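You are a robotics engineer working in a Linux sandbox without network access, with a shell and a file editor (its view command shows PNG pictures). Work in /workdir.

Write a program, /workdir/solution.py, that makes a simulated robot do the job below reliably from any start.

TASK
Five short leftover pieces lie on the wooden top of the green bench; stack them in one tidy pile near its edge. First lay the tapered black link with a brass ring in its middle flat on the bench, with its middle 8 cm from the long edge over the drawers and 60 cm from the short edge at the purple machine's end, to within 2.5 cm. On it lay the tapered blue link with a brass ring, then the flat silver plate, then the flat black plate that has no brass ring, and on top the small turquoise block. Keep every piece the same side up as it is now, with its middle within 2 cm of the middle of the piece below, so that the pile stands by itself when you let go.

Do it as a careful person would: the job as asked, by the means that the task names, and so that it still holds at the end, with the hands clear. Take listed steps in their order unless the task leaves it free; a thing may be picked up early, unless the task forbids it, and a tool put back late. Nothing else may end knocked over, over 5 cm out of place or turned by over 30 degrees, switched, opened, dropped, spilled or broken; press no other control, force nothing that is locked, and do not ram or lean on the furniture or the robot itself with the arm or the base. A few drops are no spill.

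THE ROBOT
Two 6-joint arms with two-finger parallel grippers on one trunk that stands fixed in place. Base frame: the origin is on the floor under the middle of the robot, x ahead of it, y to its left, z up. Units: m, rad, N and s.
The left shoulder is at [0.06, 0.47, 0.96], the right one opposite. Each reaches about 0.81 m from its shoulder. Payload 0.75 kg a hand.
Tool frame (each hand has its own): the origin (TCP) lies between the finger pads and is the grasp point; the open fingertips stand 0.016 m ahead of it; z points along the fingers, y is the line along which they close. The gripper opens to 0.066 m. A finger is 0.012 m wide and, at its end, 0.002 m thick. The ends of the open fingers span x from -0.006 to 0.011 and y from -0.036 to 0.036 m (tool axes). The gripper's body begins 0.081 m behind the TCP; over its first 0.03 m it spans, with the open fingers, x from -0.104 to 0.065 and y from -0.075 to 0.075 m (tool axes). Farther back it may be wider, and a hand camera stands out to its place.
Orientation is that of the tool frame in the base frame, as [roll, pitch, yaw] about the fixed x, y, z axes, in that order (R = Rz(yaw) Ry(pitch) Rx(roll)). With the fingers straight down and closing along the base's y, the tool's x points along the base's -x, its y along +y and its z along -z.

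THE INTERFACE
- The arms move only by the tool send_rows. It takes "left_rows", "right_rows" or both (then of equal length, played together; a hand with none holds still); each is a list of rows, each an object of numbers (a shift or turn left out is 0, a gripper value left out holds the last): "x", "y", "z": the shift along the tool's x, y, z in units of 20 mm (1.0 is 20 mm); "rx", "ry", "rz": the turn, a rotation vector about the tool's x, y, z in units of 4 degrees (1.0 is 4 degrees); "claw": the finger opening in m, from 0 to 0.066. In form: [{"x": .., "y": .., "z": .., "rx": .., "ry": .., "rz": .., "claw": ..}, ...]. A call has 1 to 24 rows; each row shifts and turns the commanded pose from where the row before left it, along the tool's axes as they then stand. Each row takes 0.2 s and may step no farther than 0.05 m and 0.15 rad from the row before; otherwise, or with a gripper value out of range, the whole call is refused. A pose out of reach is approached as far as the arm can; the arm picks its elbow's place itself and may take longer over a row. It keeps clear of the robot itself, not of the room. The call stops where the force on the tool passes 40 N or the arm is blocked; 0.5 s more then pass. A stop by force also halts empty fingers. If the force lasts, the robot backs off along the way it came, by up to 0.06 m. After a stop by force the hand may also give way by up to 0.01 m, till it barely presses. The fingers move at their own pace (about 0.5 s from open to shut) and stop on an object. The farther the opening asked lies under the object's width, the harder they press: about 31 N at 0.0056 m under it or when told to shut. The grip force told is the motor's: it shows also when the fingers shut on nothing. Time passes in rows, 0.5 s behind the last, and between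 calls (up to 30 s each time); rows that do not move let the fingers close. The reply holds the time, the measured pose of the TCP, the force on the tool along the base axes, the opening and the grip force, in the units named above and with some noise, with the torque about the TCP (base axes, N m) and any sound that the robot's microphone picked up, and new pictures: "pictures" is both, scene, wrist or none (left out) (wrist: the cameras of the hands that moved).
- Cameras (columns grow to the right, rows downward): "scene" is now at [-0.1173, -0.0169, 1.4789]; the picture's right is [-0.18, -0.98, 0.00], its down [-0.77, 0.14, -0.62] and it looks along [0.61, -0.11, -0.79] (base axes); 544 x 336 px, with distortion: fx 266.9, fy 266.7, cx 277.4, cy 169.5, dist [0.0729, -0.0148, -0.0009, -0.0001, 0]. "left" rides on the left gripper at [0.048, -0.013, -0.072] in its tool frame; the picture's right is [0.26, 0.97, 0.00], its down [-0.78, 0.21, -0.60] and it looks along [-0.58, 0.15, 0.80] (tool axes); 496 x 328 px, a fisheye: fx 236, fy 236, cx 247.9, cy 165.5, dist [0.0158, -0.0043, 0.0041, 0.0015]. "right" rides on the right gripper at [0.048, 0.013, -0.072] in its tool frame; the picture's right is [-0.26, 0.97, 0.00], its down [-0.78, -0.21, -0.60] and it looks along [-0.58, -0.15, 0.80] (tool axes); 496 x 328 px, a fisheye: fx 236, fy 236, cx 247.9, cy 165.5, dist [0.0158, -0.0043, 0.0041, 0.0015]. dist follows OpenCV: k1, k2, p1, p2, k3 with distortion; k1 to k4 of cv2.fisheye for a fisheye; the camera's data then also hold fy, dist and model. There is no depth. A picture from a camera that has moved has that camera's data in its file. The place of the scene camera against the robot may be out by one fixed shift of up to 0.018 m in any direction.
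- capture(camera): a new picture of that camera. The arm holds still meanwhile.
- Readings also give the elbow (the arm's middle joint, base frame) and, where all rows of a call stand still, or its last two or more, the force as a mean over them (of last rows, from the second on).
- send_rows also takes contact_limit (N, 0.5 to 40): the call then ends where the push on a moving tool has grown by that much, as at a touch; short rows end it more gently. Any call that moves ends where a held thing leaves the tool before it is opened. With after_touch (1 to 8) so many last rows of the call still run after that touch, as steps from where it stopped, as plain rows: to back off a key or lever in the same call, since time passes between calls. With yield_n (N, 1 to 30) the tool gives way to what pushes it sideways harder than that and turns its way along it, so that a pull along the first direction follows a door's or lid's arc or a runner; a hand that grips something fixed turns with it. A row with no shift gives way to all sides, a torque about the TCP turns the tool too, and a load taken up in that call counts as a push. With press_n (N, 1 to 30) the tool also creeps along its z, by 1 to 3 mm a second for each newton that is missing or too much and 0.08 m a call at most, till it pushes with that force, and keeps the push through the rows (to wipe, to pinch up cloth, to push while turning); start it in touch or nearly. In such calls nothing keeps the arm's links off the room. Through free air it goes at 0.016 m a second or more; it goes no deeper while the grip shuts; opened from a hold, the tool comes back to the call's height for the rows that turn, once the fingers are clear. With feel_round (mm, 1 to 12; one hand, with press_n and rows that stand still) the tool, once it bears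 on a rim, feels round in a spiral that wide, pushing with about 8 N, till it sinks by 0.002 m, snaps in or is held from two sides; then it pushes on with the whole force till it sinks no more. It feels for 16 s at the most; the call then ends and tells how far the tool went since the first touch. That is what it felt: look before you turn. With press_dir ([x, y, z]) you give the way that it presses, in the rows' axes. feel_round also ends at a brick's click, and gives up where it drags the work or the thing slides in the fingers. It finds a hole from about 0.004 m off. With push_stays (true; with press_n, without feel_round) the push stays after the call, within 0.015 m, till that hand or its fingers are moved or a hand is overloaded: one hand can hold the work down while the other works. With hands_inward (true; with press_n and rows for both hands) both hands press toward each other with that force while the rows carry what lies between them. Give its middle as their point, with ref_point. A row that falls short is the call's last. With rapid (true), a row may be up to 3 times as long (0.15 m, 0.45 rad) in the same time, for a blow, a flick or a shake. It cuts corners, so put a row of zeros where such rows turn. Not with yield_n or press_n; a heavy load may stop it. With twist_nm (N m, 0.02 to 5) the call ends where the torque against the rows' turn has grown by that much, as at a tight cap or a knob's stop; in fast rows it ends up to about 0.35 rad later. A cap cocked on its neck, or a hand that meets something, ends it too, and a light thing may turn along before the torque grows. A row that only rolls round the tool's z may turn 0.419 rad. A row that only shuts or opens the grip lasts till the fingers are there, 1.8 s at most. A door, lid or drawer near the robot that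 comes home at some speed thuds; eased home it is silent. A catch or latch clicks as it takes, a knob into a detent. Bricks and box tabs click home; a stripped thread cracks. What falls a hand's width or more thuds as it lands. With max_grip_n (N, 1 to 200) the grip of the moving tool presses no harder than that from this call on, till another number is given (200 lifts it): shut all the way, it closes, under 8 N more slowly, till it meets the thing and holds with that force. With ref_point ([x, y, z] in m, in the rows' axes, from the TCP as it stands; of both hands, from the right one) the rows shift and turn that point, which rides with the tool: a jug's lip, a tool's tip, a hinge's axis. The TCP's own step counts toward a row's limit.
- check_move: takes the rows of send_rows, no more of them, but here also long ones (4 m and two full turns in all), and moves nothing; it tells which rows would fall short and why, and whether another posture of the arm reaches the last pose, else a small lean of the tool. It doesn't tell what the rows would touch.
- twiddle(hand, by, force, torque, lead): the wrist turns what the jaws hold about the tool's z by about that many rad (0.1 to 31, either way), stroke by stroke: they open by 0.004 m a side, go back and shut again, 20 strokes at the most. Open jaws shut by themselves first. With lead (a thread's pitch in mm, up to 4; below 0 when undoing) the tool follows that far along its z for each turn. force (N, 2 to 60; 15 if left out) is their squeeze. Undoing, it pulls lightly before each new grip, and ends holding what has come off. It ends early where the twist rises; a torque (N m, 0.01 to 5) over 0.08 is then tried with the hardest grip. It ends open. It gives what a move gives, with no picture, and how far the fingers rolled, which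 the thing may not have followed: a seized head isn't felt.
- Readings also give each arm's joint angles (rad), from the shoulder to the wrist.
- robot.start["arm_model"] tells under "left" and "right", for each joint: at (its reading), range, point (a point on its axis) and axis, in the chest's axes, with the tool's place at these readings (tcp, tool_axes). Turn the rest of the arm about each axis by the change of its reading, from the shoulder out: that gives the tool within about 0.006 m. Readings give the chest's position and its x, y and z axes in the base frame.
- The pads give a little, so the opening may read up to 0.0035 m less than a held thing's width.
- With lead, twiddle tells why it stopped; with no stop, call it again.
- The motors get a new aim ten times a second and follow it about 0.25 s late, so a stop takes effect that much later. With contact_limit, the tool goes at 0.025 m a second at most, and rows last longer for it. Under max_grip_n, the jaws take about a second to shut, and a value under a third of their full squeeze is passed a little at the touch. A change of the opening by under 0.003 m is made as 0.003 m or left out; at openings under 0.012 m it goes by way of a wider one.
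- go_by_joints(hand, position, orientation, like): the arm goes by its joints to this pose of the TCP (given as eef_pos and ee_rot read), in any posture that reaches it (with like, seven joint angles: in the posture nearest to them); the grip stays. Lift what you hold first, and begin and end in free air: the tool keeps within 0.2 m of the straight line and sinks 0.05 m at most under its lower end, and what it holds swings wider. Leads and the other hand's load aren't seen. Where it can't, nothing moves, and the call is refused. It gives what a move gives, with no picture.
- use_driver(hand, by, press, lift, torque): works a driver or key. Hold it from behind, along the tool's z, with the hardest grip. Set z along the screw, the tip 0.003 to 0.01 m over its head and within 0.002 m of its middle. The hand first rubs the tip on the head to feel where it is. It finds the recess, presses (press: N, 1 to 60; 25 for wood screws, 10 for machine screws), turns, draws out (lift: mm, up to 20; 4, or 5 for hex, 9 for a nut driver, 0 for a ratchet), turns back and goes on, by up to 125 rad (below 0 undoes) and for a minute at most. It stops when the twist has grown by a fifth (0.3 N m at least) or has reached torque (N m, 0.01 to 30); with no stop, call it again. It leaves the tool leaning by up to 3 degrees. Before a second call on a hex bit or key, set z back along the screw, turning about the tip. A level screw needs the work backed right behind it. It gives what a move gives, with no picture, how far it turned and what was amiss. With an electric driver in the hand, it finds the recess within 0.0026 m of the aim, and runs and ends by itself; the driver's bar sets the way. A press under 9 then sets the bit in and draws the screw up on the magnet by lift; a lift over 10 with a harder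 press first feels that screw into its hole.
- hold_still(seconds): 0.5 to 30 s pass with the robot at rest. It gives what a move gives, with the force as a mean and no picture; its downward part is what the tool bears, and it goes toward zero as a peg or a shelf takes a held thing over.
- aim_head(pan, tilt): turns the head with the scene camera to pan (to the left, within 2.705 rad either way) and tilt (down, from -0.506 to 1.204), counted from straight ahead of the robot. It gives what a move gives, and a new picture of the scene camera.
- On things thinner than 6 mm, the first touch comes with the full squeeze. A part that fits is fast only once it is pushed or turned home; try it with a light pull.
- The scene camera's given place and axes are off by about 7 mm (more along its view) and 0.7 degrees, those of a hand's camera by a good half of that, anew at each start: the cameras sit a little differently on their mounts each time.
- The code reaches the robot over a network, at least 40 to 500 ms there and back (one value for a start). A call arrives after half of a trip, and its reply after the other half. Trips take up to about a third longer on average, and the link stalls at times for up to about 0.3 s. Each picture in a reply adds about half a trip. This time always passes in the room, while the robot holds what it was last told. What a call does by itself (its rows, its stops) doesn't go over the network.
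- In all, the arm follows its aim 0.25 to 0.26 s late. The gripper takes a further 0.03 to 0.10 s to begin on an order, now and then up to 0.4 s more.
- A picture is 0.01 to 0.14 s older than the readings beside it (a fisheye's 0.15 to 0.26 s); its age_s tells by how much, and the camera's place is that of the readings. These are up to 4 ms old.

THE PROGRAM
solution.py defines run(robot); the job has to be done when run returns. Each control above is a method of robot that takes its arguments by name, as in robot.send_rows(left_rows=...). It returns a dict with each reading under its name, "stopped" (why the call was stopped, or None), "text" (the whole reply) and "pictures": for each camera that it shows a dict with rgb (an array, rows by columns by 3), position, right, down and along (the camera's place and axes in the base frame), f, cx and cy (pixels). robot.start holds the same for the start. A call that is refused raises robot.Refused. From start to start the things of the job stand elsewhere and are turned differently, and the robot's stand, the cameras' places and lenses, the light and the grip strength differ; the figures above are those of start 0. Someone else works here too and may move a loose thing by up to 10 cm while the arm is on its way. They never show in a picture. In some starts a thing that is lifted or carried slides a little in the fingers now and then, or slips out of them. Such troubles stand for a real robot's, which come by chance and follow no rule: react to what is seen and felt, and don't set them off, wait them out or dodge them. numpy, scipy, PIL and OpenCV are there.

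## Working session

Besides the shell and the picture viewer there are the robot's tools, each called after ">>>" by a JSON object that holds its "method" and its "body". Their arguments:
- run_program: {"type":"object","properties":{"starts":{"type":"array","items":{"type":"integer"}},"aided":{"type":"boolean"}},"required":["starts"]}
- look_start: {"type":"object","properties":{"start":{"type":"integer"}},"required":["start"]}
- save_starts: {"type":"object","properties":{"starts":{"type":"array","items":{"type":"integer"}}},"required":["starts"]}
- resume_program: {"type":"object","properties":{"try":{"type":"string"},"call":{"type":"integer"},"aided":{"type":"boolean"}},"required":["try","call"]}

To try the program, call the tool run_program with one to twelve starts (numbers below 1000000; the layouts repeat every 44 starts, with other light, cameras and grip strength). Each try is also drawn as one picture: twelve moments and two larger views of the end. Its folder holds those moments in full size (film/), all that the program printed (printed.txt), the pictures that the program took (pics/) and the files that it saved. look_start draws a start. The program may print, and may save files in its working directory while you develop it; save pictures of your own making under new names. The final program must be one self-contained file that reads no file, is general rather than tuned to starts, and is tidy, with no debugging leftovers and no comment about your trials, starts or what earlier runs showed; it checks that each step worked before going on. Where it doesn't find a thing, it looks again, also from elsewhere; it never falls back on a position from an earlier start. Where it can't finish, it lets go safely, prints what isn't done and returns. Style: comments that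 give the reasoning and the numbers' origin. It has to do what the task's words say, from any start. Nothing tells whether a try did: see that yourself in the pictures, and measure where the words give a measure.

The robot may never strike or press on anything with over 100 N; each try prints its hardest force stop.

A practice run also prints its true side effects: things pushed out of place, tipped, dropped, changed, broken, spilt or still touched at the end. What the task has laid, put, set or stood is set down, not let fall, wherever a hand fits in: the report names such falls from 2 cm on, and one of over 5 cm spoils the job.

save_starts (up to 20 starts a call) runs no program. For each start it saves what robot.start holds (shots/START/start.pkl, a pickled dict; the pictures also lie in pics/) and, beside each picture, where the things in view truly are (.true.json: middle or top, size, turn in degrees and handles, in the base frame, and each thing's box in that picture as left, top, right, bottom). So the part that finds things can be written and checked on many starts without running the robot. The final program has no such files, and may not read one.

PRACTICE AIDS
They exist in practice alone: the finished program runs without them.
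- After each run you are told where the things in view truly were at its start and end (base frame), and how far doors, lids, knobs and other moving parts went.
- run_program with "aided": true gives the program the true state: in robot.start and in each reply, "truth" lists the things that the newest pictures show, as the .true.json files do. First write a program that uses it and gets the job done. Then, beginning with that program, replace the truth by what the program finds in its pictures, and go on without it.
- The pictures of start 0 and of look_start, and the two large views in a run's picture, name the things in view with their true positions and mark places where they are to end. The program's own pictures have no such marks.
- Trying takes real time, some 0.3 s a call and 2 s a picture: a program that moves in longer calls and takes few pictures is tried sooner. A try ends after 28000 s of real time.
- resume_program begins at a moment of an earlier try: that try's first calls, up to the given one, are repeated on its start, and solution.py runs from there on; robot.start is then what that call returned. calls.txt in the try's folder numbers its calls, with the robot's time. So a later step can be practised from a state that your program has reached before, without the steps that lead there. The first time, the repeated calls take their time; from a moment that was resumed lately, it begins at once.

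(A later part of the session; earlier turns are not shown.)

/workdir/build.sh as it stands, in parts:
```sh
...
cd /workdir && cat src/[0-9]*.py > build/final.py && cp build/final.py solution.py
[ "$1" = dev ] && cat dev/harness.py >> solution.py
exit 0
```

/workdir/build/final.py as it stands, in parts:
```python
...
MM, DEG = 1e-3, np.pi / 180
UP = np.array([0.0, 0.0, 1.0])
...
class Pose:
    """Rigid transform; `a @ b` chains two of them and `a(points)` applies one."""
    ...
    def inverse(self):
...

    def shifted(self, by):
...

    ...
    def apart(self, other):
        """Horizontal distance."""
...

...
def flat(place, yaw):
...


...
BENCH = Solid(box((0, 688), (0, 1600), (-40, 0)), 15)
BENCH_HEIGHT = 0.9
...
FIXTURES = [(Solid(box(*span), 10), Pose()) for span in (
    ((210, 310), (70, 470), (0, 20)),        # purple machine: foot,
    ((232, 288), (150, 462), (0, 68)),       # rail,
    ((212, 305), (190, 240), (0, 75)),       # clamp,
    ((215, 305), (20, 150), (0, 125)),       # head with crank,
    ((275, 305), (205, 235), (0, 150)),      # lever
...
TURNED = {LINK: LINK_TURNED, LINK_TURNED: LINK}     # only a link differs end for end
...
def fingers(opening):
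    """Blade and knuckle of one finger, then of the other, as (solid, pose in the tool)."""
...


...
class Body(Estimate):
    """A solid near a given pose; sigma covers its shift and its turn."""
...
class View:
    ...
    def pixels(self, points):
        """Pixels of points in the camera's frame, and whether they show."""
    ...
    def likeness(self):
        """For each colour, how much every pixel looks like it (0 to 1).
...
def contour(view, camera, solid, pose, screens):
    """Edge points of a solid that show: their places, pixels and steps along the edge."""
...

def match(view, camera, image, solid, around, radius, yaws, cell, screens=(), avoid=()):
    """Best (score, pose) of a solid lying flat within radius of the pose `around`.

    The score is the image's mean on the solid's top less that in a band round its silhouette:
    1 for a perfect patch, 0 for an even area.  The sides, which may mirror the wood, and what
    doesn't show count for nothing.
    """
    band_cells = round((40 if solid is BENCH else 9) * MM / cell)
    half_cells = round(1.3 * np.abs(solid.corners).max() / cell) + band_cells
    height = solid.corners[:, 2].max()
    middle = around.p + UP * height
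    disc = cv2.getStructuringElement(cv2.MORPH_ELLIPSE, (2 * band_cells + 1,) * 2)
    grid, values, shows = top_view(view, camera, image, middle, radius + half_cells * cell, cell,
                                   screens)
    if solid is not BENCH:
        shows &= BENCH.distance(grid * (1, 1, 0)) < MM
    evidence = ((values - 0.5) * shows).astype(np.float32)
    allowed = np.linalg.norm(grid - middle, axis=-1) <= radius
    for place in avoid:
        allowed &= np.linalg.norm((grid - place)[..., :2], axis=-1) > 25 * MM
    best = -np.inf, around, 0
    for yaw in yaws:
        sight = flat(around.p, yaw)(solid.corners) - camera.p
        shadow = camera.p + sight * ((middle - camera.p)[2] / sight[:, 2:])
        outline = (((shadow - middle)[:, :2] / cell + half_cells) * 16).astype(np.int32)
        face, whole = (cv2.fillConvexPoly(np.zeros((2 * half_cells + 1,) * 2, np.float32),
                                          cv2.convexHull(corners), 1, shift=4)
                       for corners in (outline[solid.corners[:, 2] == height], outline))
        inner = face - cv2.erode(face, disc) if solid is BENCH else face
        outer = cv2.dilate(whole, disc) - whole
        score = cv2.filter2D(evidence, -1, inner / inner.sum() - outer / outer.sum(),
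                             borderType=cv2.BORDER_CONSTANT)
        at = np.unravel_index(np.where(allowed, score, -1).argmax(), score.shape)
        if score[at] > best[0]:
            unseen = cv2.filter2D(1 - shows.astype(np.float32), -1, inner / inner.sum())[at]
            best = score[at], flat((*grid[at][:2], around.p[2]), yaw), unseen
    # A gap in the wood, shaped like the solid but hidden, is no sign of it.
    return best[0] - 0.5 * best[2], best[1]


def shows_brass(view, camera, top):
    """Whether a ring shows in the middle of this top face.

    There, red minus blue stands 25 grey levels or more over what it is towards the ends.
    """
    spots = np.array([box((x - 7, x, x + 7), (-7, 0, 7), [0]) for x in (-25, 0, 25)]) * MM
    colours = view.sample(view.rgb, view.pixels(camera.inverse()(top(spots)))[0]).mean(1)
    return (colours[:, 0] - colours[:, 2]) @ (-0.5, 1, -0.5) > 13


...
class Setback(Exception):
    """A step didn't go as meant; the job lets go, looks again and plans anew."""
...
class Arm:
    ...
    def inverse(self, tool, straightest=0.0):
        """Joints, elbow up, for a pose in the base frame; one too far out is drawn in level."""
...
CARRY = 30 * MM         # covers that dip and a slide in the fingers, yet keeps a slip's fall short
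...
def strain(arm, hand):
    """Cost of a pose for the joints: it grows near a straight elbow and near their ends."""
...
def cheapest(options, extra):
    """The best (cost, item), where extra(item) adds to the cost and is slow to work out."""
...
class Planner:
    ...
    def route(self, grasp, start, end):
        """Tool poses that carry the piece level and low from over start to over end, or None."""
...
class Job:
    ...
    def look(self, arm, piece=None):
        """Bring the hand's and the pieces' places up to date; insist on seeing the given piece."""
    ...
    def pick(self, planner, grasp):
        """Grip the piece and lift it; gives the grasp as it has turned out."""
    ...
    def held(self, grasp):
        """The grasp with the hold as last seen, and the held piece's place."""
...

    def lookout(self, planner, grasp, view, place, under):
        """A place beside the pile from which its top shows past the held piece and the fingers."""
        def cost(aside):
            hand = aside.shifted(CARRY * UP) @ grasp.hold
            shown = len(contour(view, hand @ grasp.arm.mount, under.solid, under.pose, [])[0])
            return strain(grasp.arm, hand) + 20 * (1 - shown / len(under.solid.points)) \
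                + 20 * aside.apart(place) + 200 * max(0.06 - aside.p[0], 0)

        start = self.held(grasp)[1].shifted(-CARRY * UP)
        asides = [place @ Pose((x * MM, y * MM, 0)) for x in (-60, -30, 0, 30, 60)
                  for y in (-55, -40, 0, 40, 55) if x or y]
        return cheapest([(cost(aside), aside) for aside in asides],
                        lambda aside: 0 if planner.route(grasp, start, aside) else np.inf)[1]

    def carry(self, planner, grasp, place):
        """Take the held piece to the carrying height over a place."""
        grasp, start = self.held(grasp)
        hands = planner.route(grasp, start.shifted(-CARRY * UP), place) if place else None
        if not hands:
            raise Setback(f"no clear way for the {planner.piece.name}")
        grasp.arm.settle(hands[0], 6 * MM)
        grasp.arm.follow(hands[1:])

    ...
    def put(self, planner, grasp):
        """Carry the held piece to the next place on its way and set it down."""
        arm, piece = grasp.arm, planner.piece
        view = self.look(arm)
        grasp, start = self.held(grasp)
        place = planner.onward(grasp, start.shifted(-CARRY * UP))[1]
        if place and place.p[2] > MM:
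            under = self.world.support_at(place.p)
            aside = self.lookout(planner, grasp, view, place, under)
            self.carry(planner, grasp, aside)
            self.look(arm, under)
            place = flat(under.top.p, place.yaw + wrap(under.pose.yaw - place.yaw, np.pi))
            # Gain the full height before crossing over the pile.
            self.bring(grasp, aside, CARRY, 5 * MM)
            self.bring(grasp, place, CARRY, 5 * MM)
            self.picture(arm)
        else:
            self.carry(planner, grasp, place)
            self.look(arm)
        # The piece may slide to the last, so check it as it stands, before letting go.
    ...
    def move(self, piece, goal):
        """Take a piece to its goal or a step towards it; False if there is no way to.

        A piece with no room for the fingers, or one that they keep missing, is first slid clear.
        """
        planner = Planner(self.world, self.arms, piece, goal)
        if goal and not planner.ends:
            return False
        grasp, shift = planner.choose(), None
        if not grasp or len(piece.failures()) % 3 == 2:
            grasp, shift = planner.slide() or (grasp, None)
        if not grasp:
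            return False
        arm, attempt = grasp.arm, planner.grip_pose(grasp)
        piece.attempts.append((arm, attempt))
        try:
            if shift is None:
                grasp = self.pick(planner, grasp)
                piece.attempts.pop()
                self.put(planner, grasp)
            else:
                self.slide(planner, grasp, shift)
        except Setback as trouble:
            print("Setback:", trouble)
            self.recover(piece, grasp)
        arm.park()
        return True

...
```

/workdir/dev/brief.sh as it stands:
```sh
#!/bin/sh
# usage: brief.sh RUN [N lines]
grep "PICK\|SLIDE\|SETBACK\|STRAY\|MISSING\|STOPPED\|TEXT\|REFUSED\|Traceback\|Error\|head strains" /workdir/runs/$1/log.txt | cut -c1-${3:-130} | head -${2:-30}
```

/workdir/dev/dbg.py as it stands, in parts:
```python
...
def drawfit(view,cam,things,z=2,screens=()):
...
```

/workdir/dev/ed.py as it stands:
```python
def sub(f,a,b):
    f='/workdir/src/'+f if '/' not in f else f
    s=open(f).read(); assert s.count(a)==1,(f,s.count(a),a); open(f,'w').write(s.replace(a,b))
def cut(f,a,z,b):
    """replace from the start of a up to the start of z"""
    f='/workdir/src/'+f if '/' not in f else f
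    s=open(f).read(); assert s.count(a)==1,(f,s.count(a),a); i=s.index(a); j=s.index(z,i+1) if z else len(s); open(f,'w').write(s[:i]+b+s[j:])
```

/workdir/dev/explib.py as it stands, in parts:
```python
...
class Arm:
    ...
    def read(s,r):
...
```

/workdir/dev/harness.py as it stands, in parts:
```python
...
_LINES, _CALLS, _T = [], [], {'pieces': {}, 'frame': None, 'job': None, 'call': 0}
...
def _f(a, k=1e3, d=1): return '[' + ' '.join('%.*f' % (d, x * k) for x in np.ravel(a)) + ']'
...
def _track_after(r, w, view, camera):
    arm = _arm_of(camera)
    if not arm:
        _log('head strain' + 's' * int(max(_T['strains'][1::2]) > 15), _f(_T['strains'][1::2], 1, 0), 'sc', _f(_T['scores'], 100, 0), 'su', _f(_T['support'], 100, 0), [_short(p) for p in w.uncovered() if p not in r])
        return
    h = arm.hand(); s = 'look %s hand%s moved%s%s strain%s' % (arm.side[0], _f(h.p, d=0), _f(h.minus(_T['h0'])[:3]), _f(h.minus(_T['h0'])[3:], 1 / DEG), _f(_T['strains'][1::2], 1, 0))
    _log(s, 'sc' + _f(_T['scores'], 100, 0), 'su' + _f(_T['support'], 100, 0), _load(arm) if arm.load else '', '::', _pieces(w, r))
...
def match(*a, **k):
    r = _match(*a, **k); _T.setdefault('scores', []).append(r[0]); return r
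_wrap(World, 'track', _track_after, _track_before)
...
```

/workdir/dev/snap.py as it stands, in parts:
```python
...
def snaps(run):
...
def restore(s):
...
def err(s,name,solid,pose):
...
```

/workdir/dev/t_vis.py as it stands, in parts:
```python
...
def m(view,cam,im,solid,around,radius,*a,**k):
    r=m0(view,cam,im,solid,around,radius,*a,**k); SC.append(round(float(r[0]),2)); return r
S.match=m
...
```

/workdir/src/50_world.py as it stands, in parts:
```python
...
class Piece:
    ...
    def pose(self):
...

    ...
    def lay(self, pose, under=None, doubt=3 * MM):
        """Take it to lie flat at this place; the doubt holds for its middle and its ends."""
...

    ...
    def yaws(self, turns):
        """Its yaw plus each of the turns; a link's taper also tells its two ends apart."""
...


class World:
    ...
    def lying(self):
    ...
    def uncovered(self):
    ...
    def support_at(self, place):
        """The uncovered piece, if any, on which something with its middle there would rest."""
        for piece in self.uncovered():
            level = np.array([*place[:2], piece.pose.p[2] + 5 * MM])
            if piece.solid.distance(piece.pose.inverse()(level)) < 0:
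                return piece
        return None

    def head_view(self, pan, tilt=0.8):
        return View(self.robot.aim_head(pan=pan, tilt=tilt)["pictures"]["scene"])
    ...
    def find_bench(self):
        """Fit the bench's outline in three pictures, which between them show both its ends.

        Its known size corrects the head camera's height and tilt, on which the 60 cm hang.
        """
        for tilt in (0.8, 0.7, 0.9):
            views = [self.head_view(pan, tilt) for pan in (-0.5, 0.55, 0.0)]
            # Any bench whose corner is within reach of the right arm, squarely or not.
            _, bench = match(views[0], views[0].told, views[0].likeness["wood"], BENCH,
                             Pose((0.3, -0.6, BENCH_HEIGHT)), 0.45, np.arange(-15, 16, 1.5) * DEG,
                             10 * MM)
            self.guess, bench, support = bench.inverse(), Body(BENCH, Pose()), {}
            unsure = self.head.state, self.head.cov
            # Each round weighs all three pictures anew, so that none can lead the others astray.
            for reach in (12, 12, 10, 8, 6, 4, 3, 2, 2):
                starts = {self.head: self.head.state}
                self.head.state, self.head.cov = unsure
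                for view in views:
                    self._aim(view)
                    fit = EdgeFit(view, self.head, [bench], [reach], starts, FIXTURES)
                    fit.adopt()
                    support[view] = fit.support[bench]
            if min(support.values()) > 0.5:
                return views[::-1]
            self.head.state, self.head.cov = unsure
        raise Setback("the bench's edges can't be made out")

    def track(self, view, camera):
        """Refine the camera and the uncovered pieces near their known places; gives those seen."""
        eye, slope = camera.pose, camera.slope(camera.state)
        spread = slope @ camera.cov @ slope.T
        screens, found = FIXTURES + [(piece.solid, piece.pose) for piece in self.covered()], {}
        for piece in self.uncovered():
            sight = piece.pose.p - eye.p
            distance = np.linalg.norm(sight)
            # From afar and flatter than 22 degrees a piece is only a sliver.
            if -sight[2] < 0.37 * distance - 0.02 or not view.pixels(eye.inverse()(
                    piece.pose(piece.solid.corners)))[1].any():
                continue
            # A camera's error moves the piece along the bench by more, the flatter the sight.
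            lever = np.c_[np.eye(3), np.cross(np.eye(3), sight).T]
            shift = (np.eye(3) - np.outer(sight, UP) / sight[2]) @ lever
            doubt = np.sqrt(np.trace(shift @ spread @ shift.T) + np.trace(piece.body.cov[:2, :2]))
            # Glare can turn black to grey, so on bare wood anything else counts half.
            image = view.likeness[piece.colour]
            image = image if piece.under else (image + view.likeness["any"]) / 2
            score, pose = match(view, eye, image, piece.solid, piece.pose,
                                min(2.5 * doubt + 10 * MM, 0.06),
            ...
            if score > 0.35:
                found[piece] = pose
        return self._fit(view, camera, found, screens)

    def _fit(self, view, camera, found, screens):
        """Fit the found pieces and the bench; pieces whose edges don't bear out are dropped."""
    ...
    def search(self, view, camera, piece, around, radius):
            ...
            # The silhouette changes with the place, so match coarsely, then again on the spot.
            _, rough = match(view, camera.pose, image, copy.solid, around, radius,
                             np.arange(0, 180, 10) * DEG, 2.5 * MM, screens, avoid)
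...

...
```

>>> {"method": "run_program", "body": {"starts": [0,1,9,13], "aided": true}}

```text
start 0: the program ran to its end; ended at 391 s after 211 calls; force stops 0; side effects: none; picture: runs/011_start0/film.png
truly, at the start (base frame, m): rocker link middle [0.523, -0.029, 0.908], turned 90.0 degrees; wheel bench middle [0.694, 0.2, 0.45], turned -90.0 degrees; rocker link middle [0.531, 0.23, 0.908], turned 90.0 degrees; brake adapter middle [0.428, -0.197, 0.905], turned 90.0 degrees; brake adapter middle [0.499, 0.4, 0.905], turned -180.0 degrees; hose block middle [0.553, 0.083, 0.91], turned 90.0 degrees; spoke threader crank middle [0.6, -0.553, 0.944], turned to 0.0 degrees (shut 0.0, open 360.0); thread rolling die middle [0.615, -0.454, 0.962], turned to 0.0 degrees (shut 0.0, open 360.0); spoke clamp jaw middle [0.572, -0.38, 0.965], slid to 0.0 (shut 0.0, open 0.034); spoke clamp lever middle [0.64, -0.38, 1.002], turned to 0.0 degrees (shut 0.0, open 60.0); spoke tension meter middle [0.45, 0.597, 0.91], turned -90.0 degrees; gauge needle middle [0.772, 0.095, 1.07], turned to 135.0 degrees (shut 0.0, open 270.0); rotor feeler middle [0.764, 0.075, 0.995], slid to 0.0 (shut 0.0, open 0.02)
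truly, at the end (base frame, m): rocker link middle [0.431, 0.002, 0.908], turned 89.0 degrees; wheel bench middle [0.694, 0.2, 0.45], turned -90.0 degrees; rocker link middle [0.432, -0.002, 0.924], turned 89.0 degrees; brake adapter middle [0.433, -0.001, 0.937], turned 88.0 degrees; brake adapter middle [0.434, -0.003, 0.947], turned -91.0 degrees; hose block middle [0.436, -0.005, 0.962], turned 89.0 degrees; red spoke key middle [0.45, 0.7, 0.904], turned -70.0 degrees; spoke tension meter middle [0.45, 0.597, 0.91], turned -90.0 degrees; rim feeler middle [0.638, 0.78, 1.09], slid to 0.0 (shut 0.0, open 0.02); spoke threader crank middle [0.6, -0.553, 0.944], turned to 0.0 degrees (shut 0.0, open 360.0)
truly, parts that move: spoke threader crank turns from 0 (shut) to 360 (open) degrees: 0 at the start, 0 to 0 on the way, 0 at the end; thread rolling die turns from 0 (shut) to 360 (open) degrees: 0 at the start, 0 to 0 on the way, 0 at the end; spoke clamp jaw slides from 0 (shut) to 34 (open) mm: 0 at the start, 0 to 0 on the way, 0 at the end; spoke clamp lever turns from 0 (shut) to 60 (open) degrees: 0 at the start, 0 to 0 on the way, 0 at the end; gauge needle turns from 0 (shut) to 270 (open) degrees: 135 at the start, 135 to 135 on the way, 135 at the end; rotor feeler slides from 0 (shut) to 20 (open) mm: 0 at the start, 0 to 0 on the way, 0 at the end; rim feeler slides from 0 (shut) to 20 (open) mm: 0 at the start, 0 to 0 on the way, 0 at the end; rotor on the gauge turns from 0 (shut) to 360 (open) degrees: 0 at the start, 0 to 0 on the way, 0 at the end
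The pile stands.

start 1: the program ran to its end; ended at 551 s after 291 calls; force stops 3, the hardest at 40 N; side effects: none; picture: runs/011_start1/film.png
truly, at the start (base frame, m): rocker link middle [0.313, -0.097, 0.908], turned 90.0 degrees; wheel bench middle [0.644, 0.2, 0.45], turned -90.0 degrees; rocker link middle [0.34, 0.185, 0.908], turned 90.0 degrees; brake adapter middle [0.483, -0.25, 0.905], turned 90.0 degrees; brake adapter middle [0.56, 0.288, 0.905], turned -180.0 degrees; hose block middle [0.605, 0.116, 0.91], turned 90.0 degrees; spoke clamp jaw middle [0.522, -0.38, 0.965], slid to 0.0 (shut 0.0, open 0.034); spoke clamp lever middle [0.59, -0.38, 1.002], turned to 0.0 degrees (shut 0.0, open 60.0)
truly, at the end (base frame, m): rocker link middle [0.381, 0.002, 0.908], turned 88.0 degrees; wheel bench middle [0.644, 0.2, 0.45], turned -90.0 degrees; rocker link middle [0.381, 0.001, 0.924], turned 88.0 degrees; brake adapter middle [0.383, -0.002, 0.937], turned 88.0 degrees; brake adapter middle [0.384, -0.003, 0.947], turned 89.0 degrees; hose block middle [0.386, -0.002, 0.962], turned 88.0 degrees; red spoke key middle [0.4, 0.7, 0.904], turned -70.0 degrees; rim feeler middle [0.588, 0.78, 1.09], slid to 0.0 (shut 0.0, open 0.02); spoke tension meter middle [0.46, 0.5, 0.91], turned -90.0 degrees; spoke threader crank middle [0.55, -0.553, 0.944], turned to 0.0 degrees (shut 0.0, open 360.0); thread rolling die middle [0.564, -0.454, 0.962], turned to 0.0 degrees (shut 0.0, open 360.0)
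truly, parts that move: spoke clamp jaw slides from 0 (shut) to 34 (open) mm: 0 at the start, 0 to 0 on the way, 0 at the end; spoke clamp lever turns from 0 (shut) to 60 (open) degrees: 0 at the start, 0 to 0 on the way, 0 at the end; spoke threader crank turns from 0 (shut) to 360 (open) degrees: 0 at the start, 0 to 0 on the way, 0 at the end; rim feeler slides from 0 (shut) to 20 (open) mm: 0 at the start, 0 to 0 on the way, 0 at the end; thread rolling die turns from 0 (shut) to 360 (open) degrees: 0 at the start, 0 to 0 on the way, 0 at the end; wheel bench upper right drawer slides from 0 (shut) to 380 (open) mm: 0 at the start, 0 to 0 on the way, 0 at the end; rotor feeler slides from 0 (shut) to 20 (open) mm: 0 at the start, 0 to 0 on the way, 0 at the end; wheel bench lower right drawer slides from 0 (shut) to 380 (open) mm: 0 at the start, 0 to 0 on the way, 0 at the end
Setback: the silver plate isn't where it was
The pile stands.

start 9: the program ran to its end; ended at 1813 s after 1046 calls; force stops 0; side effects: none; picture: runs/011_start9/film.png
truly, at the start (base frame, m): rocker link middle [0.357, -0.068, 0.908], turned 90.0 degrees; wheel bench middle [0.594, 0.15, 0.45], turned -90.0 degrees; rocker link middle [0.472, 0.155, 0.908], turned 90.0 degrees; brake adapter middle [0.434, -0.275, 0.905], turned 90.0 degrees; brake adapter middle [0.474, 0.067, 0.905], turned -180.0 degrees; hose block middle [0.574, -0.112, 0.91], turned 90.0 degrees; spoke clamp jaw middle [0.472, -0.43, 0.965], slid to 0.0 (shut 0.0, open 0.034); spoke clamp lever middle [0.54, -0.43, 1.002], turned to 0.0 degrees (shut 0.0, open 60.0); spoke tension meter middle [0.402, 0.45, 0.91], turned -90.0 degrees; wheel bench upper right drawer middle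 [0.491, -0.214, 0.714], slid to 0.0 (shut 0.0, open 0.38); rotor feeler middle [0.664, 0.025, 0.995], slid to 0.0 (shut 0.0, open 0.02); thread rolling die middle [0.514, -0.504, 0.962], turned to 0.0 degrees (shut 0.0, open 360.0); gauge needle middle [0.672, 0.045, 1.07], turned to 135.0 degrees (shut 0.0, open 270.0); rag middle [0.68, -0.247, 0.903], its own corners [[0.749, -0.317, 0.906], [0.751, -0.179, 0.905], [0.612, -0.176, 0.903], [0.61, -0.315, 0.904]], 100% lying open
truly, at the end (base frame, m): rocker link middle [0.337, -0.05, 0.908], turned 88.0 degrees; wheel bench middle [0.594, 0.15, 0.45], turned -90.0 degrees; rocker link middle [0.338, -0.053, 0.924], turned 88.0 degrees; brake adapter middle [0.415, -0.098, 0.905], turned 90.0 degrees; brake adapter middle [0.474, 0.067, 0.905], turned -180.0 degrees; hose block middle [0.574, -0.112, 0.91], turned 90.0 degrees; red spoke key middle [0.35, 0.65, 0.904], turned -70.0 degrees; rim feeler middle [0.538, 0.73, 1.09], slid to 0.0 (shut 0.0, open 0.02); spoke threader crank middle [0.5, -0.603, 0.944], turned to 0.0 degrees (shut 0.0, open 360.0); spoke tension meter middle [0.402, 0.45, 0.91], turned -90.0 degrees; thread rolling die middle [0.514, -0.504, 0.962], turned to 0.0 degrees (shut 0.0, open 360.0); spoke clamp jaw middle [0.472, -0.43, 0.965], slid to 0.0 (shut 0.0, open 0.034); spoke clamp lever middle [0.54, -0.43, 1.002], turned to 0.0 degrees (shut 0.0, open 60.0)
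truly, parts that move: spoke clamp jaw slides from 0 (shut) to 34 (open) mm: 0 at the start, 0 to 0 on the way, 0 at the end; spoke clamp lever turns from 0 (shut) to 60 (open) degrees: 0 at the start, 0 to 0 on the way, 0 at the end; wheel bench upper right drawer slides from 0 (shut) to 380 (open) mm: 0 at the start, 0 to 0 on the way, 0 at the end; rotor feeler slides from 0 (shut) to 20 (open) mm: 0 at the start, 0 to 0 on the way, 0 at the end; thread rolling die turns from 0 (shut) to 360 (open) degrees: 0 at the start, 0 to 0 on the way, 0 at the end; gauge needle turns from 0 (shut) to 270 (open) degrees: 135 at the start, 135 to 135 on the way, 135 at the end; rim feeler slides from 0 (shut) to 20 (open) mm: 0 at the start, 0 to 0 on the way, 0 at the end; spoke threader crank turns from 0 (shut) to 360 (open) degrees: 0 at the start, 0 to 0 on the way, 0 at the end
Setback: the silver plate isn't where it was
Setback: the blue link isn't where it was
Setback: the blue link isn't where it was
Setback: the blue link isn't where it was
Setback: the blue link isn't where it was
Setback: the blue link isn't where it was
Setback: the blue link isn't where it was
Setback: the blue link isn't where it was
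Setback: the blue link isn't where it was
Setback: the blue link isn't where it was
Setback: the blue link isn't where it was
Setback: the blue link isn't where it was
Setback: the blue link isn't where it was
Setback: the blue link isn't where it was
Setback: the blue link isn't where it was
Setback: the blue link isn't where it was
Setback: the blue link isn't where it was
Setback: the blue link isn't where it was
Setback: the blue link isn't where it was
Setback: the blue link isn't where it was
Setback: the blue link isn't where it was
Setback: the blue link isn't where it was
Setback: the blue link isn't where it was
Not in the pile: silver plate, black plate, turquoise block

start 13: the program ran to its end; ended at 1766 s after 1049 calls; force stops 0; side effects: none; picture: runs/011_start13/film.png
truly, at the start (base frame, m): rocker link middle [0.451, -0.07, 0.908], turned 90.0 degrees; wheel bench middle [0.594, 0.15, 0.45], turned -90.0 degrees; rocker link middle [0.386, 0.129, 0.908], turned 90.0 degrees; brake adapter middle [0.364, -0.316, 0.905], turned 90.0 degrees; brake adapter middle [0.476, 0.235, 0.905], turned -180.0 degrees; hose block middle [0.528, -0.112, 0.91], turned 90.0 degrees; spoke clamp jaw middle [0.472, -0.43, 0.965], slid to 0.0 (shut 0.0, open 0.034); spoke clamp lever middle [0.54, -0.43, 1.002], turned to 0.0 degrees (shut 0.0, open 60.0); thread rolling die middle [0.514, -0.504, 0.962], turned to 0.0 degrees (shut 0.0, open 360.0); wheel bench upper right drawer middle [0.491, -0.214, 0.714], slid to 0.0 (shut 0.0, open 0.38); gauge needle middle [0.672, 0.045, 1.07], turned to 135.0 degrees (shut 0.0, open 270.0); rotor feeler middle [0.664, 0.025, 0.995], slid to 0.0 (shut 0.0, open 0.02); rag middle [0.68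, -0.247, 0.903], its own corners [[0.749, -0.317, 0.906], [0.751, -0.179, 0.905], [0.612, -0.176, 0.903], [0.61, -0.315, 0.904]], 100% lying open; spoke tension meter middle [0.456, 0.45, 0.91], turned -90.0 degrees
truly, at the end (base frame, m): rocker link middle [0.332, -0.048, 0.908], turned 90.0 degrees; wheel bench middle [0.594, 0.15, 0.45], turned -90.0 degrees; rocker link middle [0.332, -0.051, 0.924], turned 90.0 degrees; brake adapter middle [0.415, -0.103, 0.905], turned 91.0 degrees; brake adapter middle [0.476, 0.235, 0.905], turned -180.0 degrees; hose block middle [0.528, -0.112, 0.91], turned 90.0 degrees; red spoke key middle [0.35, 0.65, 0.904], turned -70.0 degrees; spoke threader crank middle [0.5, -0.603, 0.944], turned to 0.0 degrees (shut 0.0, open 360.0); thread rolling die middle [0.514, -0.504, 0.962], turned to 0.0 degrees (shut 0.0, open 360.0); spoke clamp jaw middle [0.472, -0.43, 0.965], slid to 0.0 (shut 0.0, open 0.034); spoke tension meter middle [0.456, 0.45, 0.91], turned -90.0 degrees; spoke clamp lever middle [0.54, -0.43, 1.002], turned to 0.0 degrees (shut 0.0, open 60.0)
truly, parts that move: spoke clamp jaw slides from 0 (shut) to 34 (open) mm: 0 at the start, 0 to 0 on the way, 0 at the end; spoke clamp lever turns from 0 (shut) to 60 (open) degrees: 0 at the start, 0 to 0 on the way, 0 at the end; thread rolling die turns from 0 (shut) to 360 (open) degrees: 0 at the start, 0 to 0 on the way, 0 at the end; wheel bench upper right drawer slides from 0 (shut) to 380 (open) mm: 0 at the start, 0 to 0 on the way, 0 at the end; gauge needle turns from 0 (shut) to 270 (open) degrees: 135 at the start, 135 to 135 on the way, 135 at the end; rotor feeler slides from 0 (shut) to 20 (open) mm: 0 at the start, 0 to 0 on the way,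 0 at the end; rim feeler slides from 0 (shut) to 20 (open) mm: 0 at the start, 0 to 0 on the way, 0 at the end; spoke threader crank turns from 0 (shut) to 360 (open) degrees: 0 at the start, 0 to 0 on the way, 0 at the end
Setback: the silver plate isn't where it was
Setback: the blue link isn't where it was
Setback: the blue link isn't where it was
Setback: the blue link isn't where it was
Setback: the blue link isn't where it was
Setback: the blue link isn't where it was
Setback: the blue link isn't where it was
Setback: the blue link isn't where it was
Setback: the blue link isn't where it was
Setback: the blue link isn't where it was
Setback: the blue link isn't where it was
Setback: the blue link isn't where it was
Setback: the blue link isn't where it was
Setback: the blue link isn't where it was
Setback: the blue link isn't where it was
Setback: the blue link isn't where it was
Setback: the blue link isn't where it was
Setback: the blue link isn't where it was
Setback: the blue link isn't where it was
Setback: the blue link isn't where it was
Setback: the blue link isn't where it was
Setback: the blue link isn't where it was
Setback: the blue link isn't where it was
Not in the pile: silver plate, black plate, turquoise block
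```

```bash
cd /workdir; dev/brief.sh 011_start9 9 150; n=$(grep "SETBACK.*blue link" runs/011_start9/log.txt | head -1 | awk '{print $1}'); awk -v n=$n '$1>=n-8&&$1<=n+1' runs/011_start9/log.txt | grep -v settle | cut -c1-260; echo; dev/brief.sh 011_start13 8 150; n=$(grep "SETBACK.*blue link" runs/011_start13/log.txt | head -1 | awk '{print $1}'); awk -v n=$n '$1>=n-8&&$1<=n+1' runs/011_start13/log.txt | grep -v settle | cut -c1-260
```

```text
  1 TEXT left joints allow a turn about the tool's z of: [4.014, -1.92] None
  8 TEXT right joints allow a turn about the tool's z of: [2.094, -3.84] None
 16 PICK black link right lean -0 skew 0 aside 0 q [0.93 0.72 1.09 0.00 1.33 -0.64]
 55 PICK blue link left lean 22 skew 0 aside 0 q [-0.54 0.67 1.22 -0.37 1.07 -1.98]
 91 SLIDE[-25.0 0.0 0.0] silver plate right lean 0 skew 0 aside 0 q [0.49 0.53 1.40 -0.02 1.24 -2.61]
100 SETBACK in slide the silver plate isn't where it was
109 PICK silver plate right lean -0 skew 0 aside 0 q [0.66 0.32 1.74 -0.04 1.12 -0.84]
126 SETBACK in put the blue link isn't where it was
147 PICK silver plate right lean -0 skew 0 aside 0 q [0.84 0.84 0.90 -0.09 1.43 -0.70]
119 look r hand[90 391 17] moved[-0.2 -0.2 -0.1][0.1 0.1 -0.0] strain[0] sc[84] su[97 75]  :: silp[90 391 0] 89 err[-2.7 -1.5 0.0] -0.6
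121   grip 0 -> 39.5 hand [91.3 393.2 19.7]
122 PUT skew 0
123   load su [100] state [-0.6 -0.1 0.1] [1.2 -0.2 0.0] open 39.5  LOAD[91.8 392.8 30.2] tilt[0.4 -1.4] err[-2.3 -0.2 -0.8] -0.5 TILT1
123 look r hand[92 394 50] moved[0.6 -0.1 -0.1][0.0 0.1 0.0] strain[1] sc[15] su[30]  LOAD[92.4 392.8 30.0] tilt[0.4 -1.3] err[-1.7 -0.3 -1.0] -0.5 TILT1 :: 
125   carried to [140 565 32] 88
126   load su [100] state [-0.3 -0.1 0.1] [1.1 -0.3 -0.0] open 39.5  LOAD[138.3 563.8 60.1] tilt[-0.2 0.5] err[-3.7 -0.2 -2.9] -0.3 TILT1
126 look r hand[140 565 83] moved[1.8 -0.6 3.4][0.0 -0.3 -0.3] strain[1] sc[15 38 93] su[97 81 40]  LOAD[140.2 563.2 63.5] tilt[-0.1 0.1] err[-1.8 -0.8 0.5] -0.6 TILT1 :: blap[222 717 -0] 0 err[-1.6 -0.3 -0.0] 0.1 | turb[324 538 -0] 91 err[-0.3 -0.3 -0.0] 0.8
126 look r hand[140 564 83] moved[1.3 -0.9 3.4][0.1 -0.5 -0.3] strain[0] sc[15 37 93] su[97 80 40]  LOAD[139.8 562.9 63.5] tilt[-0.1 -0.0] err[-2.2 -1.1 0.5] -0.6 TILT1 :: blap[222 717 -0] 0 err[-1.8 -0.1 -0.0] 0.1 | turb[324 537 -0] 90 err[0.1 -0.5 -0.0] 0.4
126 SETBACK in put the blue link isn't where it was
126 PUT skew 0
127   load su [100] state [-0.3 -0.0 0.1] [1.0 -0.4 -0.0] open 39.5  LOAD[139.9 563.1 63.7] tilt[-0.0 -0.0] err[-3.1 -0.9 0.7] -0.5 TILT1
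127 look r hand[140 565 84] moved[-0.3 0.1 0.0][0.0 0.0 -0.1] strain[0] sc[18 42 88] su[97 83 40]  LOAD[139.6 563.2 63.7] tilt[-0.0 -0.0] err[-3.4 -0.8 0.7] -0.5 TILT1 :: blap[222 717 -0] 0 err[-1.9 0.0 -0.0] 0.2 | turb[324 537 -0] 90 err[0.4 -0.6 -0.0] 0.1

  1 TEXT left joints allow a turn about the tool's z of: [4.014, -1.92] None
  8 TEXT right joints allow a turn about the tool's z of: [2.094, -3.84] None
 16 PICK black link right lean 12 skew 0 aside 0 q [0.74 0.92 0.74 0.16 1.34 2.26]
 57 PICK blue link left lean 22 skew 0 aside 0 q [-0.66 0.49 1.51 -0.37 0.93 -2.06]
 94 PICK silver plate right lean 0 skew 0 aside 0 q [0.46 0.27 1.79 -0.03 1.11 -1.14]
102 SETBACK in pick the silver plate isn't where it was
110 PICK silver plate right lean 0 skew 0 aside 0 q [0.65 0.34 1.68 -0.02 1.14 -0.89]
129 SETBACK in put the blue link isn't where it was
122 look r hand[103 402 18] moved[-0.2 0.3 -0.2][-0.2 0.0 0.1] strain[0] sc[33 67] su[100 15]  :: silp[102 401 0] 86 err[-2.5 1.9 0.0] -1.3
124   grip 0 -> 39.7 hand [101.0 400.7 18.2]
125 PUT skew 0
126   load su [100] state [0.1 -0.0 0.7] [0.7 -1.1 -0.0] open 39.7  LOAD[102.7 402.0 31.4] tilt[1.2 -1.0] err[-2.4 2.9 -0.6] -1.1
126 look r hand[103 402 50] moved[0.2 0.0 -0.0][-0.0 -0.1 0.0] strain[0] sc[1] su[25]  LOAD[103.0 402.0 31.4] tilt[1.2 -1.0] err[-2.1 2.9 -0.6] -1.1 :: 
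128   carried to [138 570 31] 91
129   load su [100] state [-0.0 -0.0 0.8] [0.6 -0.9 -0.0] open 39.7  LOAD[138.0 569.8 55.7] tilt[-0.3 0.4] err[-1.0 2.9 -3.3] 0.1 TILT1
129 look r hand[138 568 78] moved[-0.1 -2.1 3.8][-0.9 -0.2 0.1] strain[3] sc[6 56 93] su[99 86 30]  LOAD[138.0 567.4 59.5] tilt[-1.1 0.2] err[-1.0 0.5 0.5] 0.2 TILT1 :: blap[226 887 0] 0 err[0.3 1.6 0.0] 0.4 | turb[277 538 -0] 90 err[-0.8 -0.0 -0.0] -0.2
129 look r hand[138 567 79] moved[-0.6 -2.4 3.9][-0.9 -0.4 0.1] strain[1] sc[6 56 93] su[99 89 30]  LOAD[137.5 567.1 59.6] tilt[-1.2 0.1] err[-1.5 0.2 0.6] 0.2 TILT1 :: blap[226 887 0] 0 err[0.1 2.0 0.0] 0.3 | turb[277 538 -0] 90 err[-0.6 -0.4 -0.0] -0.2
129 SETBACK in put the blue link isn't where it was
129 PUT skew 0
130   load su [100] state [-0.0 -0.0 0.8] [0.6 -0.9 -0.0] open 39.7  LOAD[137.5 567.4 59.7] tilt[-1.2 0.1] err[-1.5 0.5 0.7] 0.2 TILT1
130 look r hand[138 568 79] moved[-0.1 -0.1 0.1][0.0 -0.0 0.0] strain[0] sc[9 57 88] su[99 92 30]  LOAD[137.4 567.3 59.7] tilt[-1.2 0.0] err[-1.6 0.4 0.7] 0.2 TILT1 :: blap[226 887 0] 0 err[-0.1 1.9 0.0] 0.2 | turb[277 538 -0] 90 err[-0.6 -0.5 -0.0] -0.1
```

```bash
cd /workdir; export PYTHONPATH=$PYTHONPATH:dev; cat > dev/look.py <<'E'
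# draw map (green) for given RUN:CALL looks without re-fitting
from snap import *
ims=[]
for a in sys.argv[1:]:
    run,c=a.split(':'); s=[s for s in snaps(run) if s['call']==int(c)][0]; w,v,cam,arm=restore(s)
    th=[(p.solid,p.pose) for p in w.lying()]
    ims.append(cv2.resize(drawfit(v,cam.pose,[(p.solid,p.pose) for p in w.uncovered()]+[(BENCH,Pose())],1.5,FIXTURES+th),(744,492)))
while len(ims)%2: ims.append(ims[0]*0)
cv2.imwrite('pics/a.png',np.vstack([np.hstack(ims[i:i+2]) for i in range(0,len(ims),2)])[...,::-1])
E
python dev/look.py 011_start9:126 011_start13:129; grep -h "look.*LOAD.*\^" runs/011_start0/log.txt runs/011_start1/log.txt | cut -c1-110
```

```text
108 look r hand[134 533 79] moved[1.0 1.1 1.2][0.3 -0.1 -0.3] strain[1] sc[66] su[99 55]  LOAD[134.2 538.4 61.
146 look l hand[138 660 90] moved[0.9 -2.8 0.4][-0.5 -0.3 0.1] strain[0] sc[79 0] su[100 35]  LOAD[137.9 653.8
189 look l hand[200 685 49] moved[-0.2 -0.3 -0.1][0.3 -0.1 -0.1] strain[1] sc[45] su[90 40]  LOAD[200.4 681.2 
192 look l hand[138 658 101] moved[-0.3 -0.2 0.4][-0.0 0.0 -0.1] strain[0] sc[79] su[89 55]  LOAD[138.0 654.1 
134 look r hand[134 535 82] moved[2.3 0.9 1.7][0.3 -0.4 -0.0] strain[1] sc[51] su[100 65]  LOAD[134.4 539.1 63
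217 look l hand[138 665 91] moved[-0.2 0.5 -0.5][0.2 0.0 -0.3] strain[1] sc[76 9] su[100 65]  LOAD[137.5 659.9
271 look l hand[141 631 114] moved[0.5 1.2 -0.3][0.1 -0.0 0.1] strain[0] sc[79] su[100 73]  LOAD[141.8 625.3 9
```

View /workdir/pics/a.png

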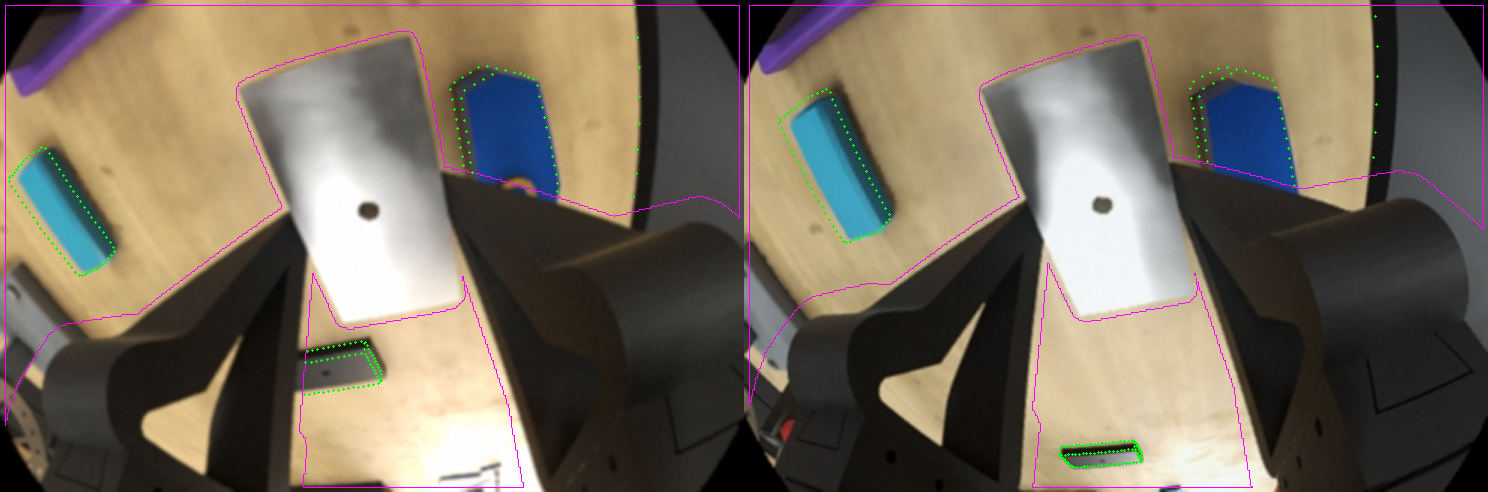

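```bash
cd /workdir; export PYTHONPATH=$PYTHONPATH:dev; python - <<'E'
from ed import *
f='30_vision.py'
cut(f,"def match(view","    band_cells =",'''Match = namedtuple("Match", "pose contrast shown")


def match(view, camera, image, solid, around, radius, yaws, cell, screens=(), avoid=()):
    """Where a solid lying flat within radius of the pose `around` best fits the image.

    The contrast is the image's mean on the solid's top less that in a band round its silhouette:
    1 for a perfect patch, 0 for an even area.  The sides, which may mirror the wood, and what
    doesn't show count for nothing; `shown` is the share of the top that does.
    """
''')
sub(f,"    best = -np.inf, around, 0\n","    best = -np.inf, None\n")
cut(f,"        if score[at] > best[0]:","def shows_brass",'''        if score[at] > best[0]:
            seen, total = (np.array([cv2.filter2D(layer, -1, part / part.sum())[at]
                                     for part in (inner, outer)])
                           for layer in (shows.astype(np.float32), evidence))
            best = score[at], Match(flat((*grid[at][:2], around.p[2]), yaw),
                                    total / (seen + 1e-3) @ (1, -1), seen[0] * allowed[at])
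    return best[1]


''')
f='50_world.py'
sub(f,'''            _, bench = match(views[0], views[0].told, views[0].likeness["wood"], BENCH,
                             Pose((0.3, -0.6, BENCH_HEIGHT)), 0.45, np.arange(-15, 16, 1.5) * DEG,
                             10 * MM)
            self.guess, bench, support = bench.inverse(), Body(BENCH, Pose()), {}''','''            self.guess = match(views[0], views[0].told, views[0].likeness["wood"], BENCH,
                               Pose((0.3, -0.6, BENCH_HEIGHT)), 0.45,
                               np.arange(-15, 16, 1.5) * DEG, 10 * MM).pose.inverse()
            bench, support = Body(BENCH, Pose()), {}''')
cut(f,"            score, pose = match(view, eye, image","        return self._fit(view, camera, found",'''            best = match(view, eye, image, piece.solid, piece.pose, min(2.5 * doubt + 0.01, 0.06),
                         piece.yaws(np.arange(-12, 13, 4) * DEG), max(MM, distance / 400), screens)
            if best.contrast > 0.4 and best.shown > 0.25:
                found[piece] = best.pose
''')
cut(f,"            _, rough = match(view","        return None\n\n    def review",'''            copy.lay(match(view, camera.pose, image, copy.solid, around, radius,
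                           np.arange(0, 180, 10) * DEG, 2.5 * MM, screens, avoid).pose)
            best = match(view, camera.pose, image, copy.solid, copy.pose, 10 * MM,
                         copy.yaws(np.arange(-9, 10, 3) * DEG), 1.5 * MM, screens, avoid)
            copy.lay(best.pose, doubt=10 * MM)
            # The pieces have a contrast of 0.6 or more; glare on the wood stays under 0.5.
            if best.contrast > 0.5 and best.shown > 0.7 \\
                    and shows_brass(view, camera.pose, copy.top) == (copy.solid in TURNED) \\
                    and self._fit(view, camera, {copy: best.pose}, screens):
                return copy
            avoid.append(best.pose.p)
''')
f='70_job.py'
cut(f,"    def lookout(","    def carry(",'''    def sight_pile(self, planner, grasp, view, place, under):
        """Carry the piece to beside the pile, till its top shows past the piece and the fingers."""
        def cost(aside):
            hand = aside.shifted(CARRY * UP) @ grasp.hold
            shown = len(contour(view, hand @ grasp.arm.mount, under.solid, under.pose, [])[0])
            # Should the piece slip out there, it mustn't fall near the bench's edge.
            return strain(grasp.arm, hand) + 30 * (1 - shown / len(under.solid.points)) \\
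                + 20 * aside.apart(place) + 200 * max(0.06 - aside.p[0], 0)

        asides = [place @ Pose((x * MM, y * MM, 0)) for x in (-60, -30, 0, 30, 60)
                  for y in (-55, -40, 0, 40, 55) if x or y]
        for _ in range(3):
            start = self.held(grasp)[1].shifted(-CARRY * UP)
            aside = cheapest([(cost(aside), aside) for aside in asides],
                             lambda aside: 0 if planner.route(grasp, start, aside) else np.inf)[1]
            self.carry(planner, grasp, aside)
            with suppress(Setback):
                self.look(grasp.arm, under)
                return aside
            asides = [other for other in asides if other.apart(aside) > 45 * MM]
        raise Setback(f"the {under.name} doesn't show on the pile")

''')
sub(f,'''            aside = self.lookout(planner, grasp, view, place, under)
            self.carry(planner, grasp, aside)
            self.look(arm, under)
''','''            aside = self.sight_pile(planner, grasp, view, place, under)
''')
sub(f,'''                grasp = self.pick(planner, grasp)
                piece.attempts.pop()
                self.put(planner, grasp)
''','''                grasp = self.pick(planner, grasp)
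                self.put(planner, grasp)
                piece.attempts.pop()
''')
h='dev/harness.py'
sub(h,"_T.setdefault('scores', []).append(r[0]); return r","_T.setdefault('scores', []).append('%.0f/%.0f' % (r.contrast * 100, r.shown * 100)); return r")
s=open(h).read().replace("_f(_T['scores'], 100, 0)","'[' + ' '.join(_T['scores']) + ']'"); open(h,'w').write(s)
sub('dev/t_vis.py',"SC.append(round(float(r[0]),2))","SC.append(round(float(r[1]),2))")
E
./build.sh dev
cat > dev/t_track.py <<'E'
# contrast/shown of tracked pieces in all snapshots; lists well-shown pieces that weren't accepted
from snap import *
import final
m0=final.match; SC=[]
def m(*a,**k):
    r=m0(*a,**k); SC.append((a[4],r,np.linalg.norm(a[1].p-r.pose.p))); return r
final.match=m
for a in sys.argv[1:]:
    run,upto=a.split(':'); done=set(); rows=[]
    for s in snaps(run):
        if s['call']>int(upto) or s['call'] in done: continue
        done.add(s['call']); w,v,cam,arm=restore(s); SC.clear(); P={id(p.pose):p for p in w.lying()}
        old={p:p.pose for p in w.uncovered()}; errs={p:err(s,p.name,p.solid,p.pose) for p in old}; seen=w.track(v,cam)
        for around,r,d in SC:
            p=min(old,key=lambda p:old[p].apart(around)); there=errs[p] is not None and np.linalg.norm(errs[p])<15
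            if there and p not in seen and r.shown>.3 and (d<.3 or not arm): print(' miss',run,s['call'],p.name,'head'*(not arm),'%.2f %.2f d%.2f'%(r.contrast,r.shown,d))
            if p in seen:
                e=err(s,p.name,p.solid,p.pose); rows.append(r.contrast)
                if e is not None and np.linalg.norm(e)>8: print(' off',run,s['call'],p.name,'%.2f %.2f d%.2f'%(r.contrast,r.shown,d),e)
    print(run,len(rows),np.percentile(rows,[0,5,25,50])*100,flush=True)
E
(python dev/t_track.py 011_start0:999 011_start9:200 010_start5:999 > /tmp/a.txt 2>&1 &) ; python dev/t_track.py 011_start1:999 011_start13:200 010_start0:226 2>&1 | tail -30; sleep 15; cat /tmp/a.txt
```

```text
011_start1 68 [57.3 71.9 81.  88.1]
 miss 011_start13 117 blue link  0.32 1.00 d0.24
 miss 011_start13 122 blue link  0.33 1.00 d0.23
011_start13 82 [42.6 49.8 74.7 86. ]
 miss 010_start0 197 black plate  0.40 0.93 d0.20
 miss 010_start0 203 black plate  0.36 0.95 d0.15
010_start0 56 [42.3 67.8 80.1 86.1]
 miss 011_start0 177 black plate  0.39 0.90 d0.20
 miss 011_start0 184 black plate  0.40 0.75 d0.16
011_start0 50 [45.9 65.  77.4 86.2]
 miss 011_start9 91 silver plate head 0.12 0.68 d0.85
 miss 011_start9 114 blue link  0.36 1.00 d0.27
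 miss 011_start9 116 blue link  0.15 1.00 d0.25
 miss 011_start9 123 blue link  0.15 1.00 d0.25
 miss 011_start9 130 blue link  0.87 0.49 d0.17
011_start9 80 [47.4 60.2 76.3 82.3]
 miss 010_start5 184 silver plate  0.39 1.00 d0.10
010_start5 104 [42.8 51.1 67.3 81.8]
```

```bash
cd /workdir; export PYTHONPATH=$PYTHONPATH:dev; cat > dev/like.py <<'E'
# RUN:CALL:piece index -> crop of picture and likeness image round the piece
from snap import *
ims=[]
for a in sys.argv[1:]:
    run,c,i=a.split(':'); s=[s for s in snaps(run) if s['call']==int(c)][0]; w,v,cam,arm=restore(s); p=w.pieces[int(i)]
    uv=v.pixels(cam.pose.inverse()(p.pose(p.solid.corners)))[0]; c=uv.mean(0); h=max(np.ptp(uv,axis=0).max()*.8,20); z=180/h
    M=np.array([[z,0,180-z*c[0]],[0,z,180-z*c[1]]]); L=v.likeness[p.colour]
    A=cv2.warpAffine(v.rgb.astype(np.uint8),M,(360,360),flags=cv2.INTER_CUBIC); B=cv2.warpAffine((np.dstack([L]*3)*255).astype(np.uint8),M,(360,360))
    for u in contour(v,cam.pose,p.solid,p.pose,[])[1]: cv2.circle(B,tuple((M@np.r_[u,1]).round().astype(int)),1,(0,255,0),-1)
    ims.append(np.vstack([A,B]))
cv2.imwrite('pics/a.png',np.hstack(ims)[...,::-1])
E
python dev/like.py 011_start9:91:2 011_start9:116:1 010_start0:203:3 010_start5:184:2; awk '$1==91' runs/011_start9/log.txt | cut -c1-250
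```

```text
 91 head strain [0] sc [86 71 89 79] su [96 99 99 100 80] []
 91 SURVEY blal[84 600 0] 88 err[-2.9 -0.2 0.0] 0.5 | blul[86 597 16] 88^ err[-2.2 -0.4 -0.1] -0.3 | silp[183 374 0] 90 err[-0.9 -1.0 0.0] -0.3 | blap[223 717 0] 0 err[-0.6 -0.5 0.0] 0.3 | turb[323 538 -0] 94 err[-1.1 -0.3 -0.0] 3.8  clutter 1
 91 SLIDE[-25.0 0.0 0.0] silver plate right lean 0 skew 0 aside 0 q [0.49 0.53 1.40 -0.02 1.24 -2.61]
```

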